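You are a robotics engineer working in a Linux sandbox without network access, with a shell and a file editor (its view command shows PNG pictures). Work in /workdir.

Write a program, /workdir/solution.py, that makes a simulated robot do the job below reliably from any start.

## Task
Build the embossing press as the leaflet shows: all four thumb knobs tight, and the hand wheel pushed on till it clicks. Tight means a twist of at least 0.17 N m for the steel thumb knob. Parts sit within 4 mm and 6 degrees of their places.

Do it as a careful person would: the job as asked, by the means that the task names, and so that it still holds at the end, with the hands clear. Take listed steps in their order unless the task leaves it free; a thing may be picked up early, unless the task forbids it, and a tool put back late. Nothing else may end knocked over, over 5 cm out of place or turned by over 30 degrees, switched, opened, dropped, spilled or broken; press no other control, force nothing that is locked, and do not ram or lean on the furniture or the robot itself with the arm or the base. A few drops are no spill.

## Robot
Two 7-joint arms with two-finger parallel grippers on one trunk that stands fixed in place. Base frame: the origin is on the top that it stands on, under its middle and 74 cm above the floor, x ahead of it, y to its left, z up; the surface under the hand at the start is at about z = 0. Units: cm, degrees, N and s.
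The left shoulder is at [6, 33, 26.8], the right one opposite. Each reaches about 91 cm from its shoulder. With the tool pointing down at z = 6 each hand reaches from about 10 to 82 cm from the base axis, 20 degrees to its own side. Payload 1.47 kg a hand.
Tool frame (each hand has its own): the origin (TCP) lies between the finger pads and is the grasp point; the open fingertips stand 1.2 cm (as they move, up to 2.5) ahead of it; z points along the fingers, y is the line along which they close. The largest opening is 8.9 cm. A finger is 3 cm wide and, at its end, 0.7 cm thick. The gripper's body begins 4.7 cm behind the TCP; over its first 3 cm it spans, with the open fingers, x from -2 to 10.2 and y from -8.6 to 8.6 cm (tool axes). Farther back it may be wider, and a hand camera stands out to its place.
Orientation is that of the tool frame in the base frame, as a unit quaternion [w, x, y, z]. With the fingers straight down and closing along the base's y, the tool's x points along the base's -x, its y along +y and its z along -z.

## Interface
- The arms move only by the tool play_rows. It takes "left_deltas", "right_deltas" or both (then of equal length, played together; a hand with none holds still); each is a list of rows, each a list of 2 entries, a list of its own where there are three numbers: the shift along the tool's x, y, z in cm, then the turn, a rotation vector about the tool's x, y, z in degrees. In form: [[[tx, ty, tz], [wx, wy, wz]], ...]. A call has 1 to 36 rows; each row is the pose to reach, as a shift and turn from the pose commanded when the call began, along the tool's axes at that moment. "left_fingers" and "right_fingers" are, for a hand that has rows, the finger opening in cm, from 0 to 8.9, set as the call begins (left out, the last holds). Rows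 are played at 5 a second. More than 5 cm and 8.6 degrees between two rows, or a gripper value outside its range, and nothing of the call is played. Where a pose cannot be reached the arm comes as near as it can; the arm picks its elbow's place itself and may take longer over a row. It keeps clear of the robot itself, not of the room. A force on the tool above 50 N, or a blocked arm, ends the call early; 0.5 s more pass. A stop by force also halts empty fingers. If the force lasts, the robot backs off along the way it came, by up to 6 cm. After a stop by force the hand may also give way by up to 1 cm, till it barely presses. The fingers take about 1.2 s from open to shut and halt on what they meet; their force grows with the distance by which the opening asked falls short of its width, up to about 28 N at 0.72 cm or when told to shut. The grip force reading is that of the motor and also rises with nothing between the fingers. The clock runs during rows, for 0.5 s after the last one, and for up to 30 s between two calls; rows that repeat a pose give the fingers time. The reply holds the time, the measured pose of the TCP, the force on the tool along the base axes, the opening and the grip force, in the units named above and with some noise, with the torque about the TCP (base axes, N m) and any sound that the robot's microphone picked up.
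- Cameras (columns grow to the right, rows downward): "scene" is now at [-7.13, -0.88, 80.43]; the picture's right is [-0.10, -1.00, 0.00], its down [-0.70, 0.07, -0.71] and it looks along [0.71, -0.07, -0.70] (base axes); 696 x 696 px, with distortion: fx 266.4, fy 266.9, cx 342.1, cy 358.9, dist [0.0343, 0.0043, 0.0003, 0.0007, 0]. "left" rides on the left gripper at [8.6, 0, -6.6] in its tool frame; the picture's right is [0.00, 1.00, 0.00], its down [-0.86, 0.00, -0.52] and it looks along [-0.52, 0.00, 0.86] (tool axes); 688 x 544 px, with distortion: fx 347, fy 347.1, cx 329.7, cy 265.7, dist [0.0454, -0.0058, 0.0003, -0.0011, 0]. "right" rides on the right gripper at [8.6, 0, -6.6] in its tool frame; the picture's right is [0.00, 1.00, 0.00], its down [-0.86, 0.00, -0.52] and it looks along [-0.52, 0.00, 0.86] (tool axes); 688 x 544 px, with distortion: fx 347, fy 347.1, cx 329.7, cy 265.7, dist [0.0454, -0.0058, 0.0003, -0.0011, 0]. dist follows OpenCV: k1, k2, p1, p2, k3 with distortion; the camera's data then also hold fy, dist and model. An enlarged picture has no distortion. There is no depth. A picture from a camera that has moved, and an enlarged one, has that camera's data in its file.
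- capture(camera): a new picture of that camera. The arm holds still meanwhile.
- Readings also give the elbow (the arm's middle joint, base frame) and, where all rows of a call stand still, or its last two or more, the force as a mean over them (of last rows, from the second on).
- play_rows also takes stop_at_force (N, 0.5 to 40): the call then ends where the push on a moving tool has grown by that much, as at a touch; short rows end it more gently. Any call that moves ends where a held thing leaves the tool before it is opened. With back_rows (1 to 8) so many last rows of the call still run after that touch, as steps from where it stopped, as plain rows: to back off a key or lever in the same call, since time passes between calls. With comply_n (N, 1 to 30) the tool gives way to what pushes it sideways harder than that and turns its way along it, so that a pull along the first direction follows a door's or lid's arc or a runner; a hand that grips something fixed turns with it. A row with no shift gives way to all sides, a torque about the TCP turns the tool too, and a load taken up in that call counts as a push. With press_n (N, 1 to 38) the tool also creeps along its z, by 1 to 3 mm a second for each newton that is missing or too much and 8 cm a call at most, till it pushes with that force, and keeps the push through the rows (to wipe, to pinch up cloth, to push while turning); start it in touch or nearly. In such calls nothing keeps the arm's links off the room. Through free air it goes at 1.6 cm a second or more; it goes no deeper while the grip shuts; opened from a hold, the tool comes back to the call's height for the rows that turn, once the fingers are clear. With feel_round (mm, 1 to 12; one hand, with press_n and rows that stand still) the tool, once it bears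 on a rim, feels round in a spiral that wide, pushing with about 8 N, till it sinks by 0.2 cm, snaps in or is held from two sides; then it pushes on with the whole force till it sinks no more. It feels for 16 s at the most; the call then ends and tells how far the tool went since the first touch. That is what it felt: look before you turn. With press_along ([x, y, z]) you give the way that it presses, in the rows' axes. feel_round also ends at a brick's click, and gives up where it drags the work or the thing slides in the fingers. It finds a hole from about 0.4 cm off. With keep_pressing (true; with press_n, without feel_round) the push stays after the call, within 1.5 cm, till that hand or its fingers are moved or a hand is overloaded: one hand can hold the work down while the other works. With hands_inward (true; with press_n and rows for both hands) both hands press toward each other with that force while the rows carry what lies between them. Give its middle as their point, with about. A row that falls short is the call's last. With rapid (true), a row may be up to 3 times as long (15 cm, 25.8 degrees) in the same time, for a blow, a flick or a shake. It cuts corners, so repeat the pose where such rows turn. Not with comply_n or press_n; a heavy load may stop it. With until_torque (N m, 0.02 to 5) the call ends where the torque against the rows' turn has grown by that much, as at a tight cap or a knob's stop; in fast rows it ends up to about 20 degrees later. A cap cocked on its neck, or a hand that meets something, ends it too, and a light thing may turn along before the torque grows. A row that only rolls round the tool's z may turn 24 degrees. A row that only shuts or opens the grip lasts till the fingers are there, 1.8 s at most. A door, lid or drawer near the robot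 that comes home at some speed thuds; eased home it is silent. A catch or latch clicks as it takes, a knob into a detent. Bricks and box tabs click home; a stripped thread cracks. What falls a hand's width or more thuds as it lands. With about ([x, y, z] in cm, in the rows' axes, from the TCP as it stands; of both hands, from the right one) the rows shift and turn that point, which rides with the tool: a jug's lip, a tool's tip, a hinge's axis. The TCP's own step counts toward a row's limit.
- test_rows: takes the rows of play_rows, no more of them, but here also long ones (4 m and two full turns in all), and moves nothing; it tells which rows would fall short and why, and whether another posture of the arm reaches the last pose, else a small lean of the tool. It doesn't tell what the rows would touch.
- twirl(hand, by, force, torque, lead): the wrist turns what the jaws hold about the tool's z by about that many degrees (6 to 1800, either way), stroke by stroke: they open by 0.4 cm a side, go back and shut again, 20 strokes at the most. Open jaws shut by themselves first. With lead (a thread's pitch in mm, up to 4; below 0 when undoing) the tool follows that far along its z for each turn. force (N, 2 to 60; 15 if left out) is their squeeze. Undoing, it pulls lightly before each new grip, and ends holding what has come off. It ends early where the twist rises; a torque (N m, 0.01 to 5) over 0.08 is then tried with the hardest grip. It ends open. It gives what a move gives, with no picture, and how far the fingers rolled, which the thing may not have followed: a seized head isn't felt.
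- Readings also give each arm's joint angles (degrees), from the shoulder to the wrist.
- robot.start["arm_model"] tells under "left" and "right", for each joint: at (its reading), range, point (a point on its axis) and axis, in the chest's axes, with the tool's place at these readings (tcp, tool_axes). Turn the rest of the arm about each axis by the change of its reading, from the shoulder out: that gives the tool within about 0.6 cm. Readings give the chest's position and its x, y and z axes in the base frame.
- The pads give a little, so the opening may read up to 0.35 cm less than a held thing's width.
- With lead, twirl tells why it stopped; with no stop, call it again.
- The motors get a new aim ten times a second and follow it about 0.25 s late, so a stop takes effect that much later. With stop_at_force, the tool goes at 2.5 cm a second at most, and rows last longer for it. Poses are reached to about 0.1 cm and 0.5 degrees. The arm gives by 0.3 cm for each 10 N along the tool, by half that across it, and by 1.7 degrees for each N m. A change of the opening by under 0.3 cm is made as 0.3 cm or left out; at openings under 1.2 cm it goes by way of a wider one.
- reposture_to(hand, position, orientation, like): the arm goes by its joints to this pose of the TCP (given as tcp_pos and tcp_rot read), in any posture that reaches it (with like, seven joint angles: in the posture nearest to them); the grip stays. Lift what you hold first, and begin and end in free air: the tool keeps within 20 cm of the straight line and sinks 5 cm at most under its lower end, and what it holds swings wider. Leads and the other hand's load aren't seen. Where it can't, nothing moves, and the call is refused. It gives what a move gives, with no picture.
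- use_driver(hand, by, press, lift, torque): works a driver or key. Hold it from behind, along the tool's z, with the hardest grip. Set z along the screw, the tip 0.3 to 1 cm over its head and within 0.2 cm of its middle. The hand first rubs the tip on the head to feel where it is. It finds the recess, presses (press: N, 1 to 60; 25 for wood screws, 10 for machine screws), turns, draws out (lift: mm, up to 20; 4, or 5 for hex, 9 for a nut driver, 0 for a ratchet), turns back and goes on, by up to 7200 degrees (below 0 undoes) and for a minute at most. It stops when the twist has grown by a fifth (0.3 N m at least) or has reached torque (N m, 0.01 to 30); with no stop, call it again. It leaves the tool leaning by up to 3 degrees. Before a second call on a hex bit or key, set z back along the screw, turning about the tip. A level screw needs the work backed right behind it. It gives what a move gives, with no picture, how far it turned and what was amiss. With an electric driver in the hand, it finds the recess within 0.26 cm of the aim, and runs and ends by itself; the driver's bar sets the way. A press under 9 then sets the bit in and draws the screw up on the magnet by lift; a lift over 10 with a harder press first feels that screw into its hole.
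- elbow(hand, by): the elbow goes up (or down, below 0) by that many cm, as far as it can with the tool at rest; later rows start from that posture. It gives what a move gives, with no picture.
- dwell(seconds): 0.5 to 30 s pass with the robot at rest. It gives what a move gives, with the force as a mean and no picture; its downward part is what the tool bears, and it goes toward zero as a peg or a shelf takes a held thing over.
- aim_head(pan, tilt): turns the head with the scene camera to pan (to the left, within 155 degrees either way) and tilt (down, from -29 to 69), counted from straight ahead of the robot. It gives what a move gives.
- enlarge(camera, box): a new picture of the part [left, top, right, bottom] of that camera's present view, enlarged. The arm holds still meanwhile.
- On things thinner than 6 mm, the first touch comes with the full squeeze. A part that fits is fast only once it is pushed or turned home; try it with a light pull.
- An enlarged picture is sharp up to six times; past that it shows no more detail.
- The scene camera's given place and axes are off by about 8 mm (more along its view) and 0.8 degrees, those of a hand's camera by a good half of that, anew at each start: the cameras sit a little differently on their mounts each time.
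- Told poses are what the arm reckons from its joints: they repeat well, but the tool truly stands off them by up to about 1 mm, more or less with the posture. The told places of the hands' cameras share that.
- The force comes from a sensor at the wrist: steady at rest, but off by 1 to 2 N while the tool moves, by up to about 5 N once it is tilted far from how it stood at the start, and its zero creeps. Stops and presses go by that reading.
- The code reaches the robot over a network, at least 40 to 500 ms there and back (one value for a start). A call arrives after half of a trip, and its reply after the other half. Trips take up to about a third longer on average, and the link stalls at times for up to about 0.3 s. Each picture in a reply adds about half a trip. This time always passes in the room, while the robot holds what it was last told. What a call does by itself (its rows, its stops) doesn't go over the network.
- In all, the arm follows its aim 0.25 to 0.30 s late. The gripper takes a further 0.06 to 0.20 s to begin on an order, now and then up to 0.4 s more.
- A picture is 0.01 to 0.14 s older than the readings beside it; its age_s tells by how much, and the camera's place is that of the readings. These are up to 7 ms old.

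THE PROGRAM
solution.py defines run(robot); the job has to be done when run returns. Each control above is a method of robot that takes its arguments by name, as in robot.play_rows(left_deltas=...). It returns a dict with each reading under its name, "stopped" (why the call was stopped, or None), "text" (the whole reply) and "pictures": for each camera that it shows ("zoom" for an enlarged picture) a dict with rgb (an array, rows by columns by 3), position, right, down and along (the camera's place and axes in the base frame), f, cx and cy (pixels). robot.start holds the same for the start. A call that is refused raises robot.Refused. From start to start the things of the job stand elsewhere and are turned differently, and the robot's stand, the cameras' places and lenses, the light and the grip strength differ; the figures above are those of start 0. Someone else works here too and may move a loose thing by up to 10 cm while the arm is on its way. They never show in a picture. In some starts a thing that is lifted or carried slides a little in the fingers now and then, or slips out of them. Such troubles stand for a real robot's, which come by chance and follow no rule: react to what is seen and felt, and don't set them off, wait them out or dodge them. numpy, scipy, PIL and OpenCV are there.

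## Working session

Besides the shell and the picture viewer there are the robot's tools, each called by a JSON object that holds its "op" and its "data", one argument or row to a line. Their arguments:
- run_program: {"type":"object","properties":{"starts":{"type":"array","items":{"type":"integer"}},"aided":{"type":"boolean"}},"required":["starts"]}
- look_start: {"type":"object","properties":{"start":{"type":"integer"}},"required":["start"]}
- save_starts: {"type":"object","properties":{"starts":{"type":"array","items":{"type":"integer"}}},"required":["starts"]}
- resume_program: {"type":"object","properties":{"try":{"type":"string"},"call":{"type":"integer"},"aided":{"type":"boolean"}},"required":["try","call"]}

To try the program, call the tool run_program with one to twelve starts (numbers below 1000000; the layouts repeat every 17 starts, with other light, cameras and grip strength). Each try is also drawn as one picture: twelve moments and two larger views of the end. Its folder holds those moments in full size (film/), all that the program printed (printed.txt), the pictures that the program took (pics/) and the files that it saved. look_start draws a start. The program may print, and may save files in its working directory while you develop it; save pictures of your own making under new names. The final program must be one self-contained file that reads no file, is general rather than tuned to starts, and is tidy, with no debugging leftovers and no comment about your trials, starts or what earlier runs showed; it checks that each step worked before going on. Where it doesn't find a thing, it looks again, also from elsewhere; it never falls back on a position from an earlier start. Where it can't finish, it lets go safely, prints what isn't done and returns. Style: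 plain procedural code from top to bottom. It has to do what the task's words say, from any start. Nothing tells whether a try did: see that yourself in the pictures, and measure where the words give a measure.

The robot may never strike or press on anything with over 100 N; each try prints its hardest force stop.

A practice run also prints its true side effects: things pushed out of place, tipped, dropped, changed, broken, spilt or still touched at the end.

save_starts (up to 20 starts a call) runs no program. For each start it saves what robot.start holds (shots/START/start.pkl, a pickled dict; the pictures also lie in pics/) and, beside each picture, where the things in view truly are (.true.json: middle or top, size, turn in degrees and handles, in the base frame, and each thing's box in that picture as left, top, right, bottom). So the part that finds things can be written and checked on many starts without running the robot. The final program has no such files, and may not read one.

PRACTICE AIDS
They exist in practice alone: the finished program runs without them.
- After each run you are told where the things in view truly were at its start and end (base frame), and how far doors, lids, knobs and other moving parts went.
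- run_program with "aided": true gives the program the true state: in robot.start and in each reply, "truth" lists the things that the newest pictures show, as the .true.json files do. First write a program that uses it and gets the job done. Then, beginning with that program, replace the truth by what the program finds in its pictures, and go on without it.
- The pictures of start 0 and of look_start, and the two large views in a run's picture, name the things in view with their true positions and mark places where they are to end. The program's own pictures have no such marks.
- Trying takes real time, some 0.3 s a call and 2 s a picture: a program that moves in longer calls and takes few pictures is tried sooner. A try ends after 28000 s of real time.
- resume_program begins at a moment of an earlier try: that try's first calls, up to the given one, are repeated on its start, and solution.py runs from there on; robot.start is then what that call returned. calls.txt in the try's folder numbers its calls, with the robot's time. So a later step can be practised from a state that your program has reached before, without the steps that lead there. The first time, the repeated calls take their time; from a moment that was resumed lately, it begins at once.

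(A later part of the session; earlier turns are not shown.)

View /workdir/runs/021_start103/film.png

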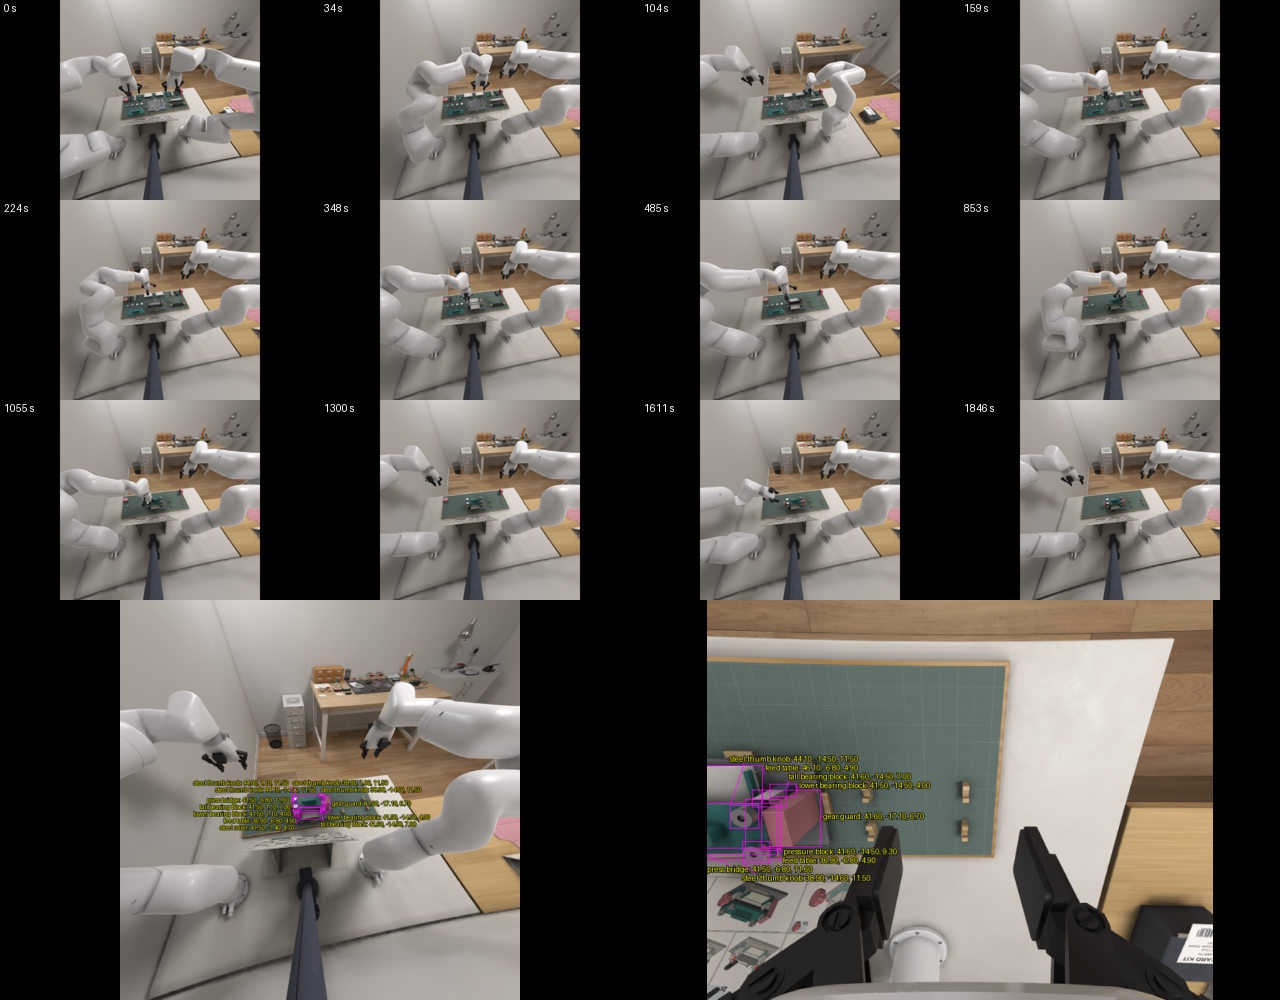

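```bash
cd /workdir; for r in 103 107; do echo == $r; n=$(grep -n "> attempt hand wheel" runs/021_start$r/log.txt | head -1 | cut -d: -f1); sed -n "$((n+35)),$((n+92))p" runs/021_start$r/log.txt | grep -v "reposture_to\|capture" | sed -E 's/ M\[[^]]*\]//; s/ el\[[^]]*\]//; s/ j\[[^]]*\]//; s/ like=\[[^]]*\]//; s/ orientation=\[[^]]*\]//' | cut -c1-290; done
```

```text
== 103
  fit [475] base share 0.23 [41.38 -6.86  2.7 ] r[ 0.   -0.   -0.16] moved [ 0.01 -0.01  0.  ] [ 0. -0. -0.] 
  #476 t1366 l  force=6 deltas=13 -> [41.41  6.8   8.05] rel[-81.3 -47.  -46.4] F[-1.1  1.  -1.5] w5.48 g20.7 e[-0.03  1.16 -0.06] | stopped in row 9 (left hand): FORCE
  #477 t1367 l  n=16 deltas=3 n=4 -> [41.47  5.79  8.05] rel[-81.  -47.  -46.2] F[-2.5  3.1 -3.3] w5.48 g21.5 e[ 0.04 -1.01 -0.04]
  #478 t1368 l  n=38 deltas=3 n=4 -> [41.51  5.16  8.  ] rel[-80.8 -47.1 -46. ] F[-6.7 22.9  0.9] w5.48 g21.2 e[ 0.07 -0.63 -0.09]
  #479 t1371 l  deltas=4 fingers=7.06 -> [41.47  5.14  8.  ] rel[-81.1 -47.  -46.2] F[-1.1 -0.2 -0.9] w7.03 g0.0 e[ 0.01 -0.02 -0.08]
  #480 t1373 l  deltas=5 -> [41.39  8.92  8.12] rel[-81.1 -47.  -46.2] F[-0.8 -0.3 -0.7] w7.03 g0.0 e[-0.02 -1.24  0.1 ]
  > check_seat hand wheel
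    fit [481] hand wheel share 0.21 [41.41  2.26  8.1 ] r[-87.52 -21.01 -21.39] moved [0.01 0.02 0.03] [-0.    2.74 -0.  ] 
    fit [481] hand wheel share 0.28 [41.45  2.74  8.09] r[-87.48 -21.32 -21.69] moved [0.04 0.   0.02] [-0.02  2.36  0.  ] 
    fit [481] hand wheel share 0.23 [41.42  3.24  8.08] r[-87.45 -21.48 -21.86] moved [ 0.01 -0.    0.01] [-0.02  2.15 -0.  ] 
  < check_seat None lost True seat None
> find hand wheel STATE 481
  #482 t1376 l  deltas=5 -> [41.4   8.94 22.02] rel[-81.  -47.  -46.1] F[-0.9  0.  -1. ] w7.03 g0.1 e[-0.02  0.02  0.09]
  #484 t1382 l  deltas=4 fingers=8.9 -> [39.65  3.4  21.04] rel[ -0.1 -17.9   0. ] F[-0.6  0.1 -1. ] w8.84 g0.1 e[ 0.04 -0.05  0.03]
  > all_in_place 
  < all_in_place True ['hand wheel']
  search 485 hand wheel 0.18 [41.2  4.4  1.5] [ 0.  0. 33.]
  spot [485, 487, 489, 491, 493] hand wheel share 0.70 [41.55  2.72  8.18] r[-101.8    -4.49   -6.08] cpu 66
< find seat None [41.55  2.72  8.18] r[-101.8    -4.49   -6.08] tilt 102 
> attempt hand wheel (0, 9.1, 5.37) STATE 493
  > plan 
  < plan hand wheel mount=False left w5.56 wide 7.0 tilt 40 held [-1.85  0.    2.16] r[89.41 89.41 53.63] cpu 73
  > take hand wheel
    #495 t1420 l  fingers=6.96 deltas=4 -> [40.99  9.73 13.57] rel[-35.9  26.4  83.1] F[-0.6  0.2 -0.7] w6.95 g0.1 e[ 0.02  0.02 -0.02]
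    fit [496] hand wheel share 0.66 [41.46  2.86  8.18] r[-101.88   -3.43   -6.93] moved [-0.09  0.14 -0.  ] [-0.02  0.01 -1.19] 
    > all_in_place 
    < all_in_place True []
    #497 t1421 l  deltas=2 -> [41.17  8.54 12.04] rel[-35.7  26.6  82.3] F[-0.4  0.3 -0.7] w6.95 g0.0 e[ 0.01 -0.03 -0.02]
    #498 t1424 l  force=5 deltas=11 -> [41.54  5.7   8.65] rel[-35.7  26.6  82.3] F[-0.4  0.2 -0.7] w6.95 g0.0 e[0.06 0.03 0.02]
    fit [499] hand wheel share 0.82 [41.47  2.82  8.17] r[-101.83   -4.18   -6.32] moved [ 0.   -0.04 -0.01] [ 0.01 -0.    0.85] 
    #500 t1427 l  deltas=4 fingers=4.66 -> [41.52  5.73  8.66] rel[-35.7  26.6  82.3] F[-1.6  1.  -0.5] w5.48 g20.1 e[0.03 0.05 0.02]
  < take True lost False seat None
  > set_down hand wheel
    #501 t1428 l  force=12 deltas=5 -> [41.51  5.68  8.84] rel[-35.4  26.3  82.3] F[-0.5  0.2 -1.2] w5.48 g20.4 e[ 0.02  0.   -2.8 ] | stopped in row 2 (left hand): FORCE
  PRINT hand wheel: the part is stuck
  > clear_hand hand wheel
    > set_down hand wheel
      #502 t1430 l  force=12 deltas=5 -> [41.49  5.65  8.99] rel[-35.5  26.3  82.3] F[-0.8  0.1 -1.1] w5.52 g20.4 e[-0.02 -0.03 -2.85] | stopped in row 2 (left hand): FORCE
    PRINT hand wheel: the part is stuck
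    > set_down hand wheel
      #503 t1431 l  force=12 deltas=5 -> [41.44  5.63  9.12] rel[-35.4  26.2  82.3] F[-1.4  0.1 -2.3] w5.52 g20.3 e[-0.05 -0.02 -2.87] | stopped in row 2 (left hand): FORCE
    PRINT hand wheel: the part is stuck
    #504 t1432 l  force=4 deltas=21 -> [41.46  5.57  9.01] rel[-35.6  26.3  82.2] F[-1.6  0.3 -0.5] w5.52 g20.5 e[ 0.02 -0.06  9.01] | stopped in row 2 (left hand): FORCE
    #505 t1434 l  deltas=3 fingers=6.56 -> [41.52  5.63  9.  ] rel[-35.6  26.3  82.2] F[-0.6  0.1 -0.6] w6.59 g0.0 e[ 0.06  0.06 -0.01]
== 107
  fit [593] base share 0.68 [41.38 -6.79  2.7 ] r[0.  0.  0.1] moved [ 0.    0.01 -0.  ] [-0.  0.  0.] 
  #594 t1688 l  force=6 deltas=13 -> [41.43  5.87  8.06] rel[-80.9 -46.8 -47. ] F[-0.5  1.8 -1.1] w5.49 g24.2 e[ 0.03  0.09 -0.05] | stopped in row 13 (left hand): FORCE
  #595 t1690 l  n=16 deltas=3 n=4 -> [41.56  5.86  7.98] rel[-80.8 -46.8 -46.8] F[-3.1 16.9  1. ] w5.49 g24.1 e[ 0.16  0.06 -0.12]
  #596 t1691 l  n=38 deltas=3 n=4 -> [41.59  5.32  7.95] rel[-80.4 -47.1 -46.5] F[-4.6 27.8  2.6] w5.49 g24.1 e[ 0.15 -0.49 -0.12]
  #597 t1694 l  deltas=4 fingers=7.06 -> [41.52  5.32  7.94] rel[-80.5 -47.  -46.5] F[-1.2  0.9  0.1] w7.03 g0.1 e[ 0.05  0.   -0.11]
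  #598 t1696 l  deltas=5 -> [41.34  8.77  8.13] rel[-80.7 -46.6 -46.7] F[-1.2  0.7  0.2] w7.03 g0.0 e[-0.11 -1.55  0.08]
  > check_seat hand wheel
    fit [599] hand wheel share 0.22 [41.43  2.33  8.01] r[-88.12 -19.43 -18.57] moved [ 0.06  0.02 -0.05] [-0.01  5.96  0.06] 
    fit [599] hand wheel share 0.24 [41.46  2.82  8.06] r[-87.29 -23.85 -23.12] moved [ 0.09  0.   -0.  ] [ 0.09  0.21 -0.02] 
    fit [599] hand wheel share 0.26 [41.37  3.32  8.06] r[-86.98 -25.9  -25.08] moved [ 0.    0.01 -0.01] [-0.   -2.36  0.  ] 
  < check_seat None lost True seat None
> find hand wheel STATE 599
  #600 t1698 l  deltas=5 -> [41.26  8.79 22.02] rel[-80.9 -46.6 -46.8] F[-1.   0.9  0.1] w7.03 g0.0 e[-0.17  0.02  0.08]
  #602 t1705 l  deltas=4 fingers=8.9 -> [39.64  3.58 21.04] rel[ -0.1 -18.2   0.1] F[-0.7  0.3  0. ] w8.89 g0.2 e[0.03 0.03 0.03]
  > all_in_place 
  < all_in_place True ['hand wheel']
  search 603 hand wheel 0.23 [41.3  4.8  1.5] [ 0.  0. -1.]
  spot [603, 605, 607, 609, 611] hand wheel share 0.73 [41.57  2.74  8.17] r[  -2.22 -138.71 -112.32] cpu 122
< find seat None [41.57  2.74  8.17] r[  -2.22 -138.71 -112.32] tilt 102 
> attempt hand wheel (0, 9.1, 5.37) STATE 611
  > plan 
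  < plan hand wheel mount=False left w5.56 wide 7.0 tilt 40 held [-1.85  0.    2.15] r[-89.34  89.34 -53.69] cpu 127
  > take hand wheel
    #613 t1742 l  fingers=6.96 deltas=4 -> [41.75  9.73 13.59] rel[-29.7  32.8  86.6] F[-0.5  0.5  0.1] w7.0 g0.0 e[-0.04  0.   -0.01]
    fit [614] hand wheel share 0.87 [41.57  2.7   8.17] r[  -1.69 -138.51 -112.14] moved [-0.   -0.05 -0.  ] [-0.   -0.    0.43] 
    > all_in_place 
    < all_in_place True []
    #615 t1744 l  deltas=2 -> [41.67  8.35 12.03] rel[-29.7  32.9  86.9] F[-0.6  0.5  0.3] w7.0 g0.1 e[-0.01 -0.04 -0.04]
    #616 t1747 l  force=5 deltas=11 -> [41.62  5.48  8.62] rel[-29.7  32.8  86.9] F[-0.7  0.5  0.3] w7.0 g0.0 e[ 0.05 -0.02 -0.  ]
    fit [617] hand wheel share 0.89 [41.55  2.72  8.17] r[  -3.28 -139.09 -112.67] moved [-0.02  0.03  0.01] [ 0.01  0.   -1.29] 
    #618 t1749 l  deltas=4 fingers=4.66 -> [41.64  5.52  8.63] rel[-29.7  32.8  86.9] F[-0.8  0.5  0.4] w5.49 g22.0 e[0.06 0.02 0.01]
  < take True lost False seat None
  > set_down hand wheel
    #619 t1751 l  force=12 deltas=5 -> [41.58  5.5   8.7 ] rel[-29.6  32.8  86.9] F[-0.6  0.8  0. ] w5.49 g22.0 e[-0.    0.   -2.92] | stopped in row 2 (left hand): FORCE
  PRINT hand wheel: the part is stuck
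  > clear_hand hand wheel
    > set_down hand wheel
      #620 t1752 l  force=12 deltas=5 -> [41.64  5.53  8.82] rel[-29.7  32.8  86.9] F[-0.9  0.5 -0.3] w5.49 g22.2 e[ 0.06  0.03 -2.88] | stopped in row 2 (left hand): FORCE
    PRINT hand wheel: the part is stuck
    > set_down hand wheel
      #621 t1754 l  force=12 deltas=5 -> [41.57  5.52  8.98] rel[-29.7  32.8  86.9] F[-0.8  0.7 -0.1] w5.49 g21.2 e[-0.07 -0.01 -2.84] | stopped in row 2 (left hand): FORCE
    PRINT hand wheel: the part is stuck
    #622 t1755 l  force=4 deltas=20 -> [41.6   5.53  8.89] rel[-29.7  32.8  86.9] F[-0.8  1.   0.1] w5.49 g21.8 e[0.03 0.01 8.89] | stopped in row 2 (left hand): FORCE
    #623 t1757 l  deltas=3 fingers=6.56 -> [41.6   5.52  8.89] rel[-29.7  32.8  86.9] F[-0.7  0.5  0.2] w6.54 g0.1 e[ 0.   -0.01  0.  ]
```

```bash
cd /workdir; for r in 021_start{82,100,103,106,107,94,101,104,105} 020_start{83,76}; do echo == $r; n=$(grep -n "> attempt hand wheel" runs/$r/log.txt | head -1 | cut -d: -f1); tail -n +$n runs/$r/log.txt | grep -E "force=6 |n=16|n=38|fingers=7.06|PRINT" -A0 | grep -v "^--" | head -6 | sed -E 's/ el\[[^]]*\]//; s/ j\[[^]]*\]//; s/stopped in row//' | cut -c1-215; done
```

```text
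== 021_start82
  #482 t1318 l  force=6 deltas=13 -> [41.48  5.94  8.09] rel[-80.7 -46.7 -46.6] F[-1.9  3.1  0.4] M[0.33 0.11 0.3 ] w5.48 g27.2 e[ 0.    0.14 -0.07]
  #483 t1319 l  n=16 deltas=3 n=4 -> [41.58  5.89  8.08] rel[-80.5 -46.9 -46.3] F[-4.4 15.3  1.8] M[0.28 0.09 0.18] w5.48 g27.4 e[ 0.1   0.06 -0.06]
  #484 t1320 l  n=38 deltas=3 n=4 -> [41.53  5.48  8.05] rel[-80.5 -46.8 -46.2] F[-8.4 30.3  5.1] M[0.11 0.11 0.03] w5.48 g26.8 e[ 0.03 -0.36 -0.08] | heard: snap
  #485 t1323 l  deltas=4 fingers=7.06 -> [41.49  5.47  8.05] rel[-80.5 -46.8 -46.2] F[-1.8  0.6  2.5] M[0.31 0.1  0.3 ] w7.03 g0.1 e[-0.02 -0.01 -0.06]
PRINT The press is built.
== 021_start100
  #496 t1312 l  force=6 deltas=13 -> [41.33  5.9   7.98] rel[-80.6 -47.2 -46.4] F[ 1.3  2.2 -0.9] M[ 0.01 -0.01 -0.05] w5.49 g27.7 e[ 0.02  0.31 -0.04] |  13 (left hand): FORCE
  #497 t1314 l  n=16 deltas=3 n=4 -> [41.42  5.87  7.9 ] rel[-80.4 -47.2 -46. ] F[-1.1 15.7  1.2] M[-0.07 -0.01 -0.2 ] w5.49 g27.5 e[ 0.11 -0.03 -0.11]
  #498 t1315 l  n=38 deltas=3 n=4 -> [41.47  5.45  7.91] rel[-80.4 -47.2 -45.9] F[-5.2 30.4  5.3] M[-0.22  0.   -0.38] w5.49 g27.8 e[ 0.14 -0.44 -0.08] | heard: snap
  #499 t1317 l  deltas=4 fingers=7.06 -> [41.41  5.45  7.89] rel[-80.4 -47.2 -45.9] F[0.6 0.9 0.1] M[ 0.   -0.02 -0.11] w7.03 g0.0 e[ 0.05  0.   -0.08]
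PRINT The press is built.
== 021_start103
  #476 t1366 l  force=6 deltas=13 -> [41.41  6.8   8.05] rel[-81.3 -47.  -46.4] F[-1.1  1.  -1.5] M[-0.06  0.01  0.12] w5.48 g20.7 e[-0.03  1.16 -0.06] |  9 (left hand): FORCE
  #477 t1367 l  n=16 deltas=3 n=4 -> [41.47  5.79  8.05] rel[-81.  -47.  -46.2] F[-2.5  3.1 -3.3] M[0.04 0.   0.13] w5.48 g21.5 e[ 0.04 -1.01 -0.04]
  #478 t1368 l  n=38 deltas=3 n=4 -> [41.51  5.16  8.  ] rel[-80.8 -47.1 -46. ] F[-6.7 22.9  0.9] M[-0.22  0.   -0.05] w5.48 g21.2 e[ 0.07 -0.63 -0.09]
  #479 t1371 l  deltas=4 fingers=7.06 -> [41.47  5.14  8.  ] rel[-81.1 -47.  -46.2] F[-1.1 -0.2 -0.9] M[-0.12  0.    0.17] w7.03 g0.0 e[ 0.01 -0.02 -0.08]
  PRINT hand wheel: the part is stuck
    PRINT hand wheel: the part is stuck
== 021_start106
  #507 t1309 l  force=6 deltas=13 -> [41.48  5.85  8.06] rel[-80.7 -46.8 -46.8] F[-0.1  1.  -0.5] M[-0.04  0.    0.02] w5.48 g27.3 e[ 0.04  0.23 -0.02] |  13 (left hand): FORCE
  #508 t1311 l  n=16 deltas=3 n=4 -> [41.62  5.83  8.02] rel[-80.6 -46.9 -46.6] F[-2.9 16.7  2.3] M[-0.14  0.01 -0.2 ] w5.48 g27.3 e[ 0.17  0.17 -0.06]
  #509 t1312 l  n=38 deltas=3 n=4 -> [41.61  5.35  8.05] rel[-80.5 -47.  -46.3] F[-5.  30.6  5.2] M[-0.23  0.02 -0.26] w5.48 g27.8 e[ 0.13 -0.35 -0.02] | heard: snap
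  #510 t1314 l  deltas=4 fingers=7.06 -> [41.63  5.35  8.05] rel[-80.5 -46.9 -46.3] F[ 0.1  0.5 -0.1] M[-0.04  0.01  0.  ] w7.04 g0.0 e[ 0.12  0.   -0.01]
PRINT The press is built.
== 021_start107
  #594 t1688 l  force=6 deltas=13 -> [41.43  5.87  8.06] rel[-80.9 -46.8 -47. ] F[-0.5  1.8 -1.1] M[ 0.06 -0.05  0.19] w5.49 g24.2 e[ 0.03  0.09 -0.05] |  13 (left hand): FORCE
  #595 t1690 l  n=16 deltas=3 n=4 -> [41.56  5.86  7.98] rel[-80.8 -46.8 -46.8] F[-3.1 16.9  1. ] M[-0.06 -0.04  0.02] w5.49 g24.1 e[ 0.16  0.06 -0.12]
  #596 t1691 l  n=38 deltas=3 n=4 -> [41.59  5.32  7.95] rel[-80.4 -47.1 -46.5] F[-4.6 27.8  2.6] M[-0.1  -0.05 -0.01] w5.49 g24.1 e[ 0.15 -0.49 -0.12]
  #597 t1694 l  deltas=4 fingers=7.06 -> [41.52  5.32  7.94] rel[-80.5 -47.  -46.5] F[-1.2  0.9  0.1] M[ 0.03 -0.05  0.16] w7.03 g0.1 e[ 0.05  0.   -0.11]
  PRINT hand wheel: the part is stuck
    PRINT hand wheel: the part is stuck
== 021_start94
  PRINT hand wheel: the part has slid too far in the fingers
      #491 t1346 l  deltas=4 fingers=7.06 -> [47.66 32.99  5.01] rel[-0.2 -1.5  0.2] F[0.3 1.2 0.4] M[-0.18  0.04  0.  ] w7.04 g0.1 e[ 0.04  0.03 -0.01]
  #519 t1394 l  force=6 deltas=13 -> [41.46 27.01  8.17] rel[-81.4 -47.7 -45.1] F[0.5 2.1 0.7] M[ 0.15 -0.03 -0.02] w5.47 g28.0 e[ 0.02  1.16 -0.02] |  9 (left hand): FORCE
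  #520 t1395 l  n=16 deltas=3 n=4 -> [41.53 26.93  8.14] rel[-81.1 -47.7 -45. ] F[ 0.   8.8 -0.6] M[ 0.35 -0.02 -0.05] w5.47 g27.4 e[ 0.11 -0.08 -0.02]
  #521 t1401 l  n=16 deltas=3 round=3 -> [41.55 25.91  7.92] rel[-81.4 -48.6 -45.1] F[-0.1  3.1  1.3] M[ 0.17 -0.04 -0.04] w5.47 g27.6 e[ 0.1  -1.08 -0.24] | the left tool went since the first touch: [0.02, 0.01, -0
  #522 t1402 l  n=38 deltas=3 n=4 -> [41.53 25.75  7.97] rel[-81.  -48.7 -45. ] F[-4.8 30.4  6.1] M[-0.05 -0.03 -0.36] w5.47 g27.4 e[ 0.04 -0.16 -0.16] | heard: snap
== 021_start101
  PRINT hand wheel: the part has slid too far in the fingers
      #536 t1419 l  deltas=4 fingers=7.06 -> [47.47 22.95  5.02] rel[-0.5 -0.8  0.2] F[ 0.1 -0.6  0.5] M[0.09 0.01 0.  ] w7.04 g0.0 e[-0.01  0.03 -0.  ] | hardest press of base, trunk or arm so far: 75 N | stops so 
  #564 t1467 l  force=6 deltas=13 -> [41.47 15.8   8.05] rel[-80.7 -46.7 -46.6] F[0.9 1.4 0.1] M[ 0.17  0.03 -0.09] w5.48 g27.5 e[ 0.03  0.11 -0.03] | hardest press of base, trunk or arm so far: 75 N | stops so far:
  #565 t1468 l  n=16 deltas=3 n=4 -> [41.6  15.79  8.05] rel[-80.5 -46.9 -46.7] F[ 0.3 15.   0.3] M[ 0.1   0.04 -0.31] w5.48 g27.1 e[ 0.15  0.08 -0.03] | hardest press of base, trunk or arm so far: 75 N | stops so f
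  #566 t1470 l  n=38 deltas=3 n=4 -> [41.62 15.28  8.04] rel[-80.4 -47.  -46.3] F[-4.2 29.9  3.1] M[ 0.    0.04 -0.42] w5.48 g27.5 e[ 0.14 -0.45 -0.03] | heard: snap | hardest press of base, trunk or arm so far: 75 
  #567 t1472 l  deltas=4 fingers=7.06 -> [41.59 15.29  8.04] rel[-80.5 -47.  -46.5] F[ 1.1 -0.3  0.5] M[ 0.15  0.04 -0.2 ] w7.04 g0.0 e[ 0.08  0.01 -0.02] | hardest press of base, trunk or arm so far: 75 N | stops s
== 021_start104
  PRINT hand wheel: the part slipped out of the fingers
    #520 t1479 l  deltas=5 fingers=7.06 -> [41.55 20.4   8.03] rel[-81.  -46.9 -46.4] F[-0.7 -2.2  3.6] M[0.5  0.02 0.05] w7.0 g0.1 e[0.03 0.   0.  ]
  PRINT hand wheel: the part slipped out of the fingers
  PRINT hand wheel: the part is stuck
  #599 t1660 l  force=6 deltas=13 -> [41.48 15.91  8.16] rel[-80.9 -46.8 -46.5] F[-0.9  0.   2.3] M[0.67 0.01 0.04] w5.47 g27.7 e[ 0.    0.01 -0.02]
  #600 t1662 l  n=16 deltas=3 n=4 -> [41.65 15.85  8.09] rel[-80.4 -46.9 -46.3] F[-3.2 16.7  3.2] M[ 0.47  0.02 -0.1 ] w5.47 g27.7 e[ 0.17 -0.05 -0.09]
== 021_start105
  #546 t1372 l  force=6 deltas=13 -> [41.4  16.01  8.01] rel[-80.8 -46.8 -46.8] F[ 0.3  1.  -0.7] M[ 0.08 -0.01 -0.08] w5.47 g27.7 e[-0.02  0.04 -0.01]
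  #547 t1373 l  n=16 deltas=3 n=4 -> [41.53 15.94  7.97] rel[-80.4 -47.  -46.6] F[-1.3 15.7  0.2] M[ 0.01 -0.02 -0.18] w5.47 g28.2 e[ 0.12 -0.04 -0.04]
  #548 t1375 l  n=38 deltas=3 n=4 -> [41.53 15.43  7.97] rel[-80.4 -47.1 -46.3] F[-3.9 29.7  2. ] M[-0.16 -0.02 -0.26] w5.47 g27.0 e[ 0.09 -0.54 -0.04] | heard: snap
  #549 t1377 l  deltas=4 fingers=7.06 -> [41.5  15.45  7.97] rel[-80.4 -47.1 -46.3] F[0.5 0.1 0.1] M[ 0.01 -0.01 -0.07] w7.03 g0.0 e[ 0.04  0.02 -0.03]
PRINT The press is built.
== 020_start83
  #474 t1412 l  force=6 deltas=13 -> [41.37  5.93  8.03] rel[-80.9 -46.8 -46.7] F[-1.7  0.   0.4] M[0.07 0.05 0.34] w5.47 g27.7 e[ 0.07  0.18 -0.01] |  13 (left hand): FORCE
  #475 t1413 l  n=16 deltas=3 n=4 -> [41.47  5.89  7.94] rel[-80.7 -46.9 -46.4] F[-5.  17.2  2.7] M[-0.11  0.05  0.09] w5.47 g27.1 e[ 0.15  0.1  -0.09]
  #476 t1415 l  n=38 deltas=3 n=4 -> [41.42  5.36  7.98] rel[-80.5 -47.  -46.2] F[-6.7 29.   4.6] M[-0.14  0.05  0.12] w5.47 g27.0 e[ 0.07 -0.45 -0.04] | heard: snap
  #477 t1417 l  deltas=4 fingers=7.06 -> [41.46  5.35  7.98] rel[-80.5 -47.  -46.1] F[-1.8 -0.8  0.4] M[0.05 0.05 0.34] w7.06 g0.1 e[ 0.1  -0.01 -0.03]
PRINT TIGHT (-2.6, 7.8, 8) [166.0] [165.0] Mz -0.04 rolled 0.1
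PRINT TIGHT (2.6, 7.8, 8) [132.0] [131.0] Mz -0.01 rolled 14.1
== 020_start76
  PRINT hand wheel: the part has slid too far in the fingers
      #513 t1335 l  deltas=4 fingers=7.06 -> [47.48 12.94  5.07] rel[-0.8 -1.1  0.2] F[ 0.4 -0.4  0. ] M[0.04 0.06 0.01] w7.07 g0.0 e[-0.01 -0.05 -0.01]
  #541 t1382 l  force=6 deltas=13 -> [41.37  6.01  8.03] rel[-80.8 -46.6 -46.5] F[ 1.9  4.2 -2. ] M[ 0.04 -0.03 -0.16] w5.47 g26.8 e[ 0.03  0.22 -0.  ]
  #542 t1383 l  n=16 deltas=3 n=4 -> [41.5   5.96  7.96] rel[-80.8 -46.8 -46.4] F[-0.6 15.3  0.1] M[-0.09 -0.03 -0.32] w5.47 g27.6 e[ 0.15  0.12 -0.07]
  #543 t1384 l  n=38 deltas=3 n=4 -> [41.5   5.6   7.93] rel[-80.4 -46.8 -46. ] F[-3.5 30.4  3.3] M[-0.15 -0.02 -0.33] w5.47 g27.7 e[ 0.12 -0.26 -0.09] | heard: snap
  #544 t1387 l  deltas=4 fingers=7.06 -> [41.53  5.57  7.93] rel[-80.5 -46.7 -46. ] F[ 0.8  0.2 -0.1] M[ 0.01 -0.02 -0.15] w7.04 g0.2 e[ 0.13 -0.03 -0.07]
```

```bash
cd /workdir; python3 dev/ov.py 021_start107 3 raw 593 599 603 605 614 617; ls runs/021_start107 | head
```

```text
calls.txt
dbg.pkl
film
film.png
log.txt
pics
printed.txt
solution.py
```

View /workdir/v/a.png

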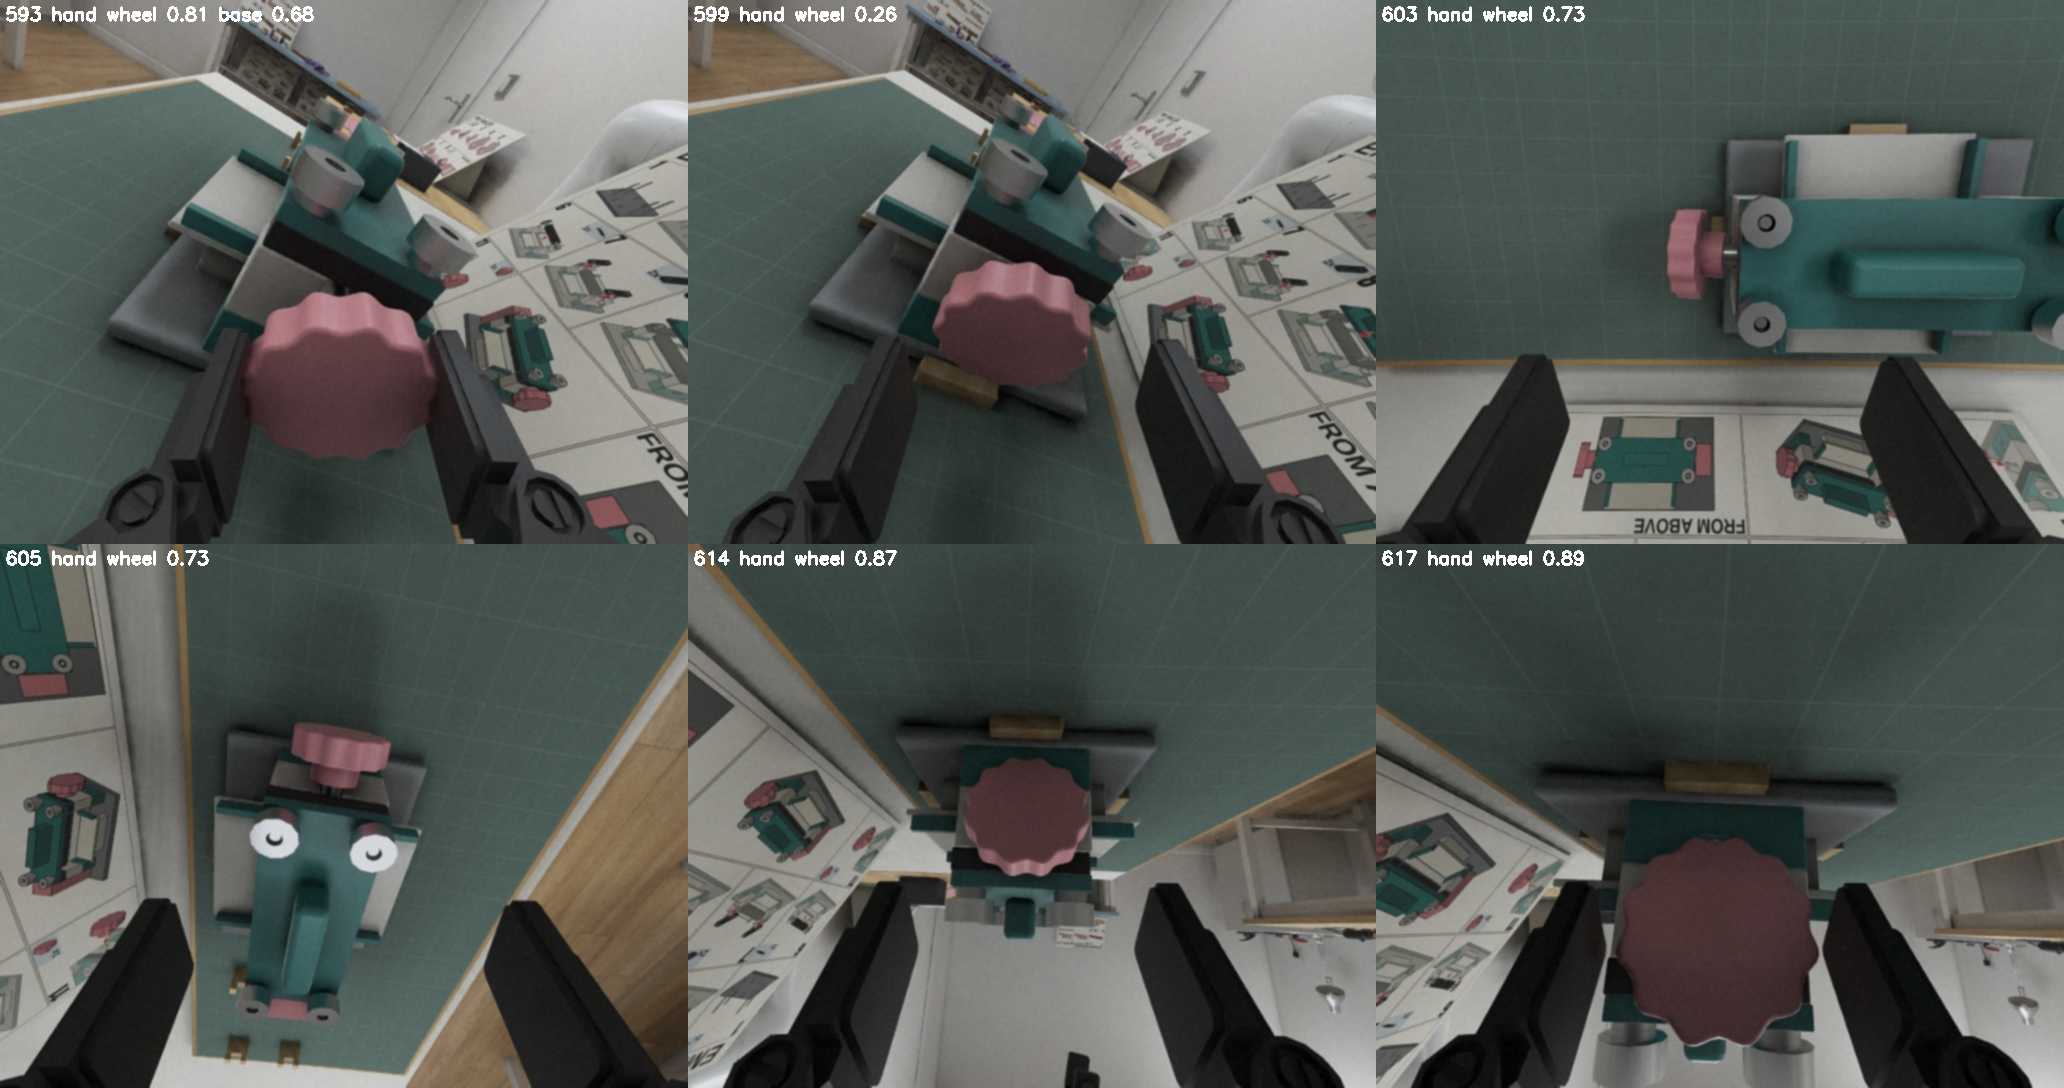

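```bash
cd /workdir; grep -c "leant" runs/021_*/log.txt; grep -c "hardest press" runs/021_*/log.txt | grep -v ":0"; n=$(grep -n "hardest press" runs/021_start101/log.txt | head -1 | cut -d: -f1); sed -n "$((n-14)),$((n+8))p" runs/021_start101/log.txt | grep -v "capture" | sed -E 's/ like=\[[^]]*\]//; s/ orientation=\[[^]]*\]//' | cut -c1-420
```

```text
runs/021_start100/log.txt:0
runs/021_start101/log.txt:2
runs/021_start102/log.txt:0
runs/021_start103/log.txt:0
runs/021_start104/log.txt:0
runs/021_start105/log.txt:0
runs/021_start106/log.txt:1
runs/021_start107/log.txt:0
runs/021_start108/log.txt:0
runs/021_start109/log.txt:0
runs/021_start82/log.txt:0
runs/021_start94/log.txt:0
runs/021_start101/log.txt:31
    fit [527] hand wheel share 0.72 [41.45 16.77  8.12] r[-87.86 -23.52 -23.43] moved [-0.02 -0.    0.06] [0.   0.04 0.  ] 
    fit [527] hand wheel share 0.85 [41.37 16.67  8.05] r[-86.92 -23.29 -23.87] moved [-0.1 -0.1 -0. ] [ 0.98 -0.17 -0.18] 
  < see_in_hand True held [-0.06  0.09  3.57] r[-173.38   46.19   -1.28]
  fit [527] base share 0.34 [41.45  3.11  2.7 ] r[-0.   -0.   -0.01] moved [-0.03  0.01 -0.  ] [-0.  0.  0.] 
  PRINT hand wheel: the part has slid too far in the fingers
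  > clear_hand hand wheel
    > set_down hand wheel
      #528 t1399 l  force=12 deltas=5 -> [41.46 20.21 11.04] rel[-81.  -46.8 -46.7] F[ 0.6 -0.2  0.2] M[ 0.16  0.03 -0.13] w5.48 g26.9 j[   7   34  -27  134   78  108 -139] el[26. 33. 49.] e[-0.01 -0.03 -0.01]
      #529 t1404 l  force=12 deltas=5 -> [41.45 20.16 22.03] rel[-81.  -46.8 -46.7] F[ 1.  -0.8 -0.3] M[ 0.11  0.03 -0.19] w5.48 g26.8 j[   9   12  -30  140   74  105 -123] el[17. 34. 55.] e[-0.02 -0.07  0.03]
      > see_in_hand 
        fit [530] hand wheel share 0.84 [41.36 16.59 22.  ] r[-86.92 -23.3  -23.88] moved [ 0.01  0.   -0.03] [ 0.   -0.01  0.  ] 
        fit [530] hand wheel share 0.84 [41.38 16.62 22.01] r[-86.7  -23.57 -23.78] moved [ 0.03  0.03 -0.02] [ 0.13 -0.13  0.28] 
      < see_in_hand True held [-0.08  0.06  3.57] r[-173.38   46.17   -1.28]
      #531 t1408 l reposture_to position=[47.5, 22.9, 22.0] -> [30.96 25.03 17.07] rel[-34.9 -28.4 -39.6] F[-0.3 -0.3  0.5] M[0.14 0.02 0.03] w5.48 g27.0 j[  6 -52 -24 175  32  52 -71] el[-14.  37.  48.] the left forearm leant on something, up to 76 N | hardest press of base, trunk or arm so far: 75 N | stops so far: 1 | stopped (left hand): the arm was blocked (forearm on something outside); the commanded pose is no
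      #532 t1411 l reposture_to position=[48.0, 21.53, 27.0] -> [48.05 21.51 27.  ] rel[-0.1  0.1 -0.2] F[ 0.1 -0.1  0.1] M[ 0.01  0.   -0.01] w5.48 g27.6 j[ 14  -8   1 118   0  69  15] el[ 7. 33. 56.] the left forearm leant on something, up to 33 N | hardest press of base, trunk or arm so far: 75 N | stops so far: 1
      #533 t1412 l reposture_to position=[47.5, 22.9, 22.0] -> [47.55 22.93 21.99] rel[-0.6 -1.3 -0.2] F[ 0.  -0.1  0. ] M[ 0.02  0.01 -0.01] w5.48 g27.1 j[ 13  -8   0 128   0  59  13] el[ 7. 33. 57.] hardest press of base, trunk or arm so far: 75 N | stops so far: 1
      #534 t1414 l  deltas=5 -> [47.48 23.02  9.09] rel[-0.5 -0.8  0.3] F[-0.4 -0.1 -0.3] M[ 0.01 -0.05 -0.01] w5.48 g27.5 j[ 13   4   0 138   0  38  13] el[13. 31. 56.] e[-0.02  0.12  0.02] | hardest press of base, trunk or arm so far: 75 N | stops so far: 1
      #535 t1417 l  force=4 deltas=17 -> [47.47 22.95  5.02] rel[-0.5 -0.8  0.2] F[-0.1 -0.7  0.9] M[0.12 0.08 0.  ] w5.48 g27.2 j[ 13  10   1 139   0  31  14] el[16. 31. 55.] e[-0.03  0.05  0.75] | hardest press of base, trunk or arm so far: 75 N | stops so far: 1 | stopped in row 14 (left hand): FORCE
      #536 t1419 l  deltas=4 fingers=7.06 -> [47.47 22.95  5.02] rel[-0.5 -0.8  0.2] F[ 0.1 -0.6  0.5] M[0.09 0.01 0.  ] w7.04 g0.0 j[ 13  10   1 139   0  31  14] el[16. 31. 55.] e[-0.01  0.03 -0.  ] | hardest press of base, trunk or arm so far: 75 N | stops so far: 1
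      #537 t1421 l  deltas=6 -> [47.37 22.94 12.  ] rel[-0.5 -0.8  0.3] F[ 0.  -0.4  0.2] M[ 0.05  0.   -0.01] w7.08 g0.0 j[ 13   0   1 136   0  43  14] el[11. 32. 56.] e[ 0.   -0.02 -0.02] | hardest press of base, trunk or arm so far: 75 N | stops so far: 1
    < set_down None lost True seat None
  < clear_hand None lost True seat None
```

```bash
cd /workdir; r=021_start104; n=$(grep -n "> attempt hand wheel" runs/$r/log.txt | head -1 | cut -d: -f1); tail -n +$((n+16)) runs/$r/log.txt | grep -v "capture\|all_in_place\|^  #.*reposture_to" | sed -E 's/ M\[[^]]*\]//; s/ el\[[^]]*\]//; s/ j\[[^]]*\]//; s/ like=\[[^]]*\]//; s/ orientation=\[[^]]*\]//' | cut -c1-230 | head -75
```

```text
    #514 t1464 l  deltas=5 fingers=4.66 -> [50.71 37.71  5.01] rel[ -0.1   0.1 -15.2] F[-0.6  0.2  0.1] w5.47 g27.6 e[ 0.03 -0.    0.04]
  < take True lost False seat None
  #515 t1467 l  force=12 deltas=5 -> [50.72 37.7   8.01] rel[ -0.1   0.1 -15.2] F[-1.1  0.3 -0.5] w5.47 g26.8 e[ 0.04 -0.01  0.04]
  #516 t1469 l  deltas=5 -> [50.68 26.82  8.04] rel[ -0.1   0.1 -15.2] F[-0.9  0.7 -0.6] w5.47 g27.7 e[-0.01 -0.01  0.06]
  #517 t1470 l  deltas=5 -> [50.66 26.83 22.  ] rel[ -0.1   0.1 -15.2] F[-0.4  0.2 -0.3] w5.47 g27.4 e[-0.03  0.    0.05]
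  #519 t1477 l  deltas=5 -> [41.52 20.4   8.03] rel[-81.  -46.9 -46.4] F[-0.7 -1.7  3.5] w4.44 g0.0 e[-0.05 -0.   -0.04] | stopped in row 5 (left hand): the held thing left the tool; the commanded pose is now the measured one
  PRINT hand wheel: the part slipped out of the fingers
  > clear_hand hand wheel
    #520 t1479 l  deltas=5 fingers=7.06 -> [41.55 20.4   8.03] rel[-81.  -46.9 -46.4] F[-0.7 -2.2  3.6] w7.0 g0.1 e[0.03 0.   0.  ]
    #521 t1481 l  deltas=5 -> [41.49 25.38  8.  ] rel[-81.  -46.9 -46.4] F[-0.8 -2.1  3.6] w7.0 g0.1 e[-0.01 -0.02 -0.02]
  < clear_hand None lost True seat None
> find hand wheel STATE 521
  #522 t1483 l  deltas=5 -> [41.44 25.39 22.06] rel[-80.9 -46.9 -46.4] F[-0.6 -2.3  3.6] w7.0 g0.0 e[-0.05 -0.01  0.05]
  #524 t1489 l  deltas=4 fingers=8.9 -> [39.64 18.58 21.06] rel[ -0.1 -17.9   0. ] F[-0.5 -0.2 -0.4] w8.88 g0.0 e[ 0.03 -0.04  0.05]
  search 525 hand wheel 0.86 [38.5 14.9  1.5] [-0.  0. -0.]
  spot [525, 527, 529, 531, 533] hand wheel share 0.89 [38.51 14.94  1.56] r[ 0.8  -0.04  0.07] cpu 65
< find seat None [38.51 14.92  1.5 ] r[0.   0.   0.07] tilt 0 
> attempt hand wheel (0, 9.1, 5.37) STATE 533
  > plan 
  < plan hand wheel mount=False left w5.56 wide 7.0 tilt 10 held [0.45 0.   3.73] r[-122.05 -122.05   10.68] cpu 75
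  > take hand wheel
    #534 t1520 l reposture_to position=[38.51, 16.25, 22.0] -> [38.51 16.27 22.02] rel[-7.8  8.  90. ] F[-0.2  0.2  0.2] w8.88 g0.0 
    #535 t1522 l  fingers=6.96 deltas=4 -> [38.5  16.24 11.65] rel[-7.9  7.9 90. ] F[-0.4  0.   0.1] w7.0 g0.1 e[-0.01 -0.01 -0.  ]
    fit [536] hand wheel share 0.89 [38.53 14.83  1.5 ] r[-0.02  0.01  0.07] moved [ 0.02 -0.09  0.  ] [-0.02  0.01  0.01] 
    #537 t1524 l  deltas=2 -> [38.5  15.81  9.72] rel[-7.9  7.9 90. ] F[-0.7 -0.1  0.1] w7.0 g0.0 e[-0.03 -0.    0.04]
    #538 t1527 l  force=5 deltas=11 -> [38.59 14.98  5.29] rel[-7.9  7.9 90. ] F[-0.3 -0.1  0.2] w7.0 g0.0 e[ 0.06 -0.05  0.04]
    fit [539] hand wheel share 0.85 [38.55 14.77  1.51] r[-0.04  0.03 -0.07] moved [ 0.01 -0.05  0.01] [-0.02  0.01 -0.15] 
    #540 t1530 l  deltas=4 fingers=4.66 -> [38.57 15.    5.29] rel[-7.9  7.9 90. ] F[-0.5 -0.1  0.3] w5.47 g27.1 e[ 0.02 -0.02  0.03]
  < take True lost False seat None
  > set_down hand wheel
    #541 t1532 l  force=12 deltas=5 -> [38.52 15.11  8.18] rel[-7.6  7.9 90. ] F[-0.3  1.8 -1.5] w5.47 g27.3 e[-0.03  0.09 -0.08]
    #542 t1535 l  force=12 deltas=5 -> [38.53 15.04 13.88] rel[-7.9  7.9 90. ] F[-0.7 -0.2  0.1] w4.63 g0.1 e[-0.01  0.   -8.2 ] | stopped in row 2 (left hand): the held thing left the tool; the commanded pose is now the measured 
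  PRINT hand wheel: the part slipped out of the fingers
  > clear_hand hand wheel
    #543 t1537 l  deltas=4 fingers=6.56 -> [38.54 15.03 13.89] rel[-7.9  7.9 90. ] F[-0.6 -0.1  0.2] w6.55 g0.1 e[ 0.01 -0.01  0.01]
    #544 t1539 l  deltas=6 -> [38.54 16.27 20.81] rel[-7.9  7.9 90. ] F[-0.7  0.1  0.2] w6.55 g0.1 e[0.01 0.01 0.04]
  < clear_hand None lost True seat None
> find hand wheel STATE 544
  #546 t1543 l  deltas=4 fingers=8.9 -> [39.59 14.79 21.06] rel[  0.1 -18.1  -0.1] F[-0.3  0.  -0.5] w8.88 g0.1 e[-0.01 -0.03  0.07]
  search 547 hand wheel 0.72 [38.6 14.8  1.5] [-0.  0. 31.]
  spot [547, 549, 551, 553, 555] hand wheel share 0.87 [38.65 14.87  1.59] r[ 1.11  0.79 30.89] cpu 79
< find seat None [38.68 14.84  1.5 ] r[ 0.   0.  30.9] tilt 0 
> attempt hand wheel (0, 9.1, 5.37) STATE 555
  > plan 
  < plan hand wheel mount=False left w5.56 wide 7.0 tilt 10 held [0.45 0.   3.73] r[-151.13  -87.25   13.22] cpu 88
  > take hand wheel
    #556 t1575 l reposture_to position=[38.66, 16.18, 22.0] -> [38.66 16.16 22.05] rel[-7.9  7.5 90.8] F[-0.5 -0.1  0.3] w8.88 g0.0 
    #557 t1576 l  fingers=6.96 deltas=4 -> [38.68 16.15 11.65] rel[-7.8  7.7 90.8] F[-0.3  0.1  0.3] w6.96 g0.2 e[ 0.02 -0.03 -0.  ]
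    fit [558] hand wheel share 0.92 [38.72 14.75  1.5 ] r[-0.    0.01 31.06] moved [ 0.04 -0.1   0.  ] [-0.01  0.01  0.16] 
    #559 t1578 l  deltas=2 -> [38.71 15.73  9.67] rel[-7.8  7.7 90.7] F[-0.6  0.3  0.4] w6.96 g0.1 e[ 0.01 -0.   -0.01]
    #560 t1581 l  force=5 deltas=11 -> [38.7  14.92  5.25] rel[-8.2  8.2 90.7] F[-0.9  0.3  0.3] w6.96 g0.1 e[-0.02 -0.03 -0.  ]
    fit [561] hand wheel share 0.81 [38.7  14.64  1.51] r[-0.02  0.02 31.48] moved [-0.01 -0.11  0.01] [-0.02  0.    0.42] 
    #562 t1584 l  deltas=4 fingers=4.66 -> [38.71 14.92  5.28] rel[-8.2  8.  90.7] F[-0.8  0.3  0.5] w5.47 g27.3 e[-0.   -0.02  0.03]
  < take True lost False seat None
  > set_down hand wheel
    #563 t1586 l  force=12 deltas=5 -> [38.65 15.04  8.16] rel[-7.9  8.2 91. ] F[ 0.   2.8 -2.6] w5.47 g27.0 e[-0.06  0.1  -0.09]
    #564 t1588 l  force=12 deltas=5 -> [38.8  15.09 10.47] rel[-8.3  7.7 91. ] F[-2.9 -0.5  8.8] w5.47 g27.7 e[  0.1    0.13 -11.61] | stopped in row 1 (left hand): FORCE
  PRINT hand wheel: the part is stuck
  > clear_hand hand wheel
    > set_down hand wheel
      #565 t1590 l  force=12 deltas=5 -> [38.65 15.26 12.92] rel[-7.4  7.8 91.3] F[-0.1  0.   0. ] w5.47 g27.7 e[-0.15  0.17 -0.55]
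      #566 t1595 l  force=12 deltas=4 -> [38.75 15.29 22.07] rel[-7.5  7.9 91.3] F[-0.7  0.3  0. ] w5.47 g27.8 e[-0.02  0.03 -0.01]
      > see_in_hand 
        fit [567] hand wheel share 0.68 [38.78 15.11 18.31] r[ 0.29  0.32 31.51] moved [ 0.05  0.02 -0.  ] [0.01 0.   0.  ] 
        fit [567] hand wheel share 0.85 [38.79 15.19 18.33] r[ 2.04  0.22 31.74] moved [0.06 0.1  0.02] [1.7  0.38 0.23] 
      < see_in_hand True held [0.54 0.07 3.7 ] r[-150.22  -86.26   15.15]
      #568 t1599 l reposture_to position=[47.86, 23.01, 22.08] -> [47.92 22.99 22.06] rel[-0.3 11.7  0. ] F[-1.   0.6  0. ] w5.47 g27.4 
      #569 t1601 l  deltas=5 -> [47.88 23.02  9.24] rel[-0.3 11.7  0.1] F[-1.1  0.8  0.1] w5.47 g27.2 e[0.02 0.01 0.01]
      #570 t1604 l  force=4 deltas=17 -> [47.91 23.03  5.28] rel[-0.3 11.7  0.1] F[-1.3  0.8  1.2] w5.47 g27.3 e[0.05 0.02 0.85] | stopped in row 13 (left hand): FORCE
      #571 t1606 l  deltas=3 fingers=6.56 -> [47.91 23.03  5.28] rel[-0.3 11.7  0.1] F[-0.8  0.7  0.6] w6.55 g0.1 e[-0.1   0.01  0.02]
      #572 t1608 l  deltas=6 -> [49.32 23.01 12.13] rel[-0.3 11.7  0.1] F[-0.8  0.4  0.5] w6.55 g0.0 e[-0.11 -0.05  0.02]
    < set_down None lost True seat None
  < clear_hand None lost True seat None
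> find hand wheel STATE 572
  #573 t1610 l  deltas=4 -> [49.29 23.02 22.02] rel[-0.3 11.6  0.1] F[-0.6  0.2  0.4] w6.55 g0.0 e[-0.03  0.01  0.02]
```

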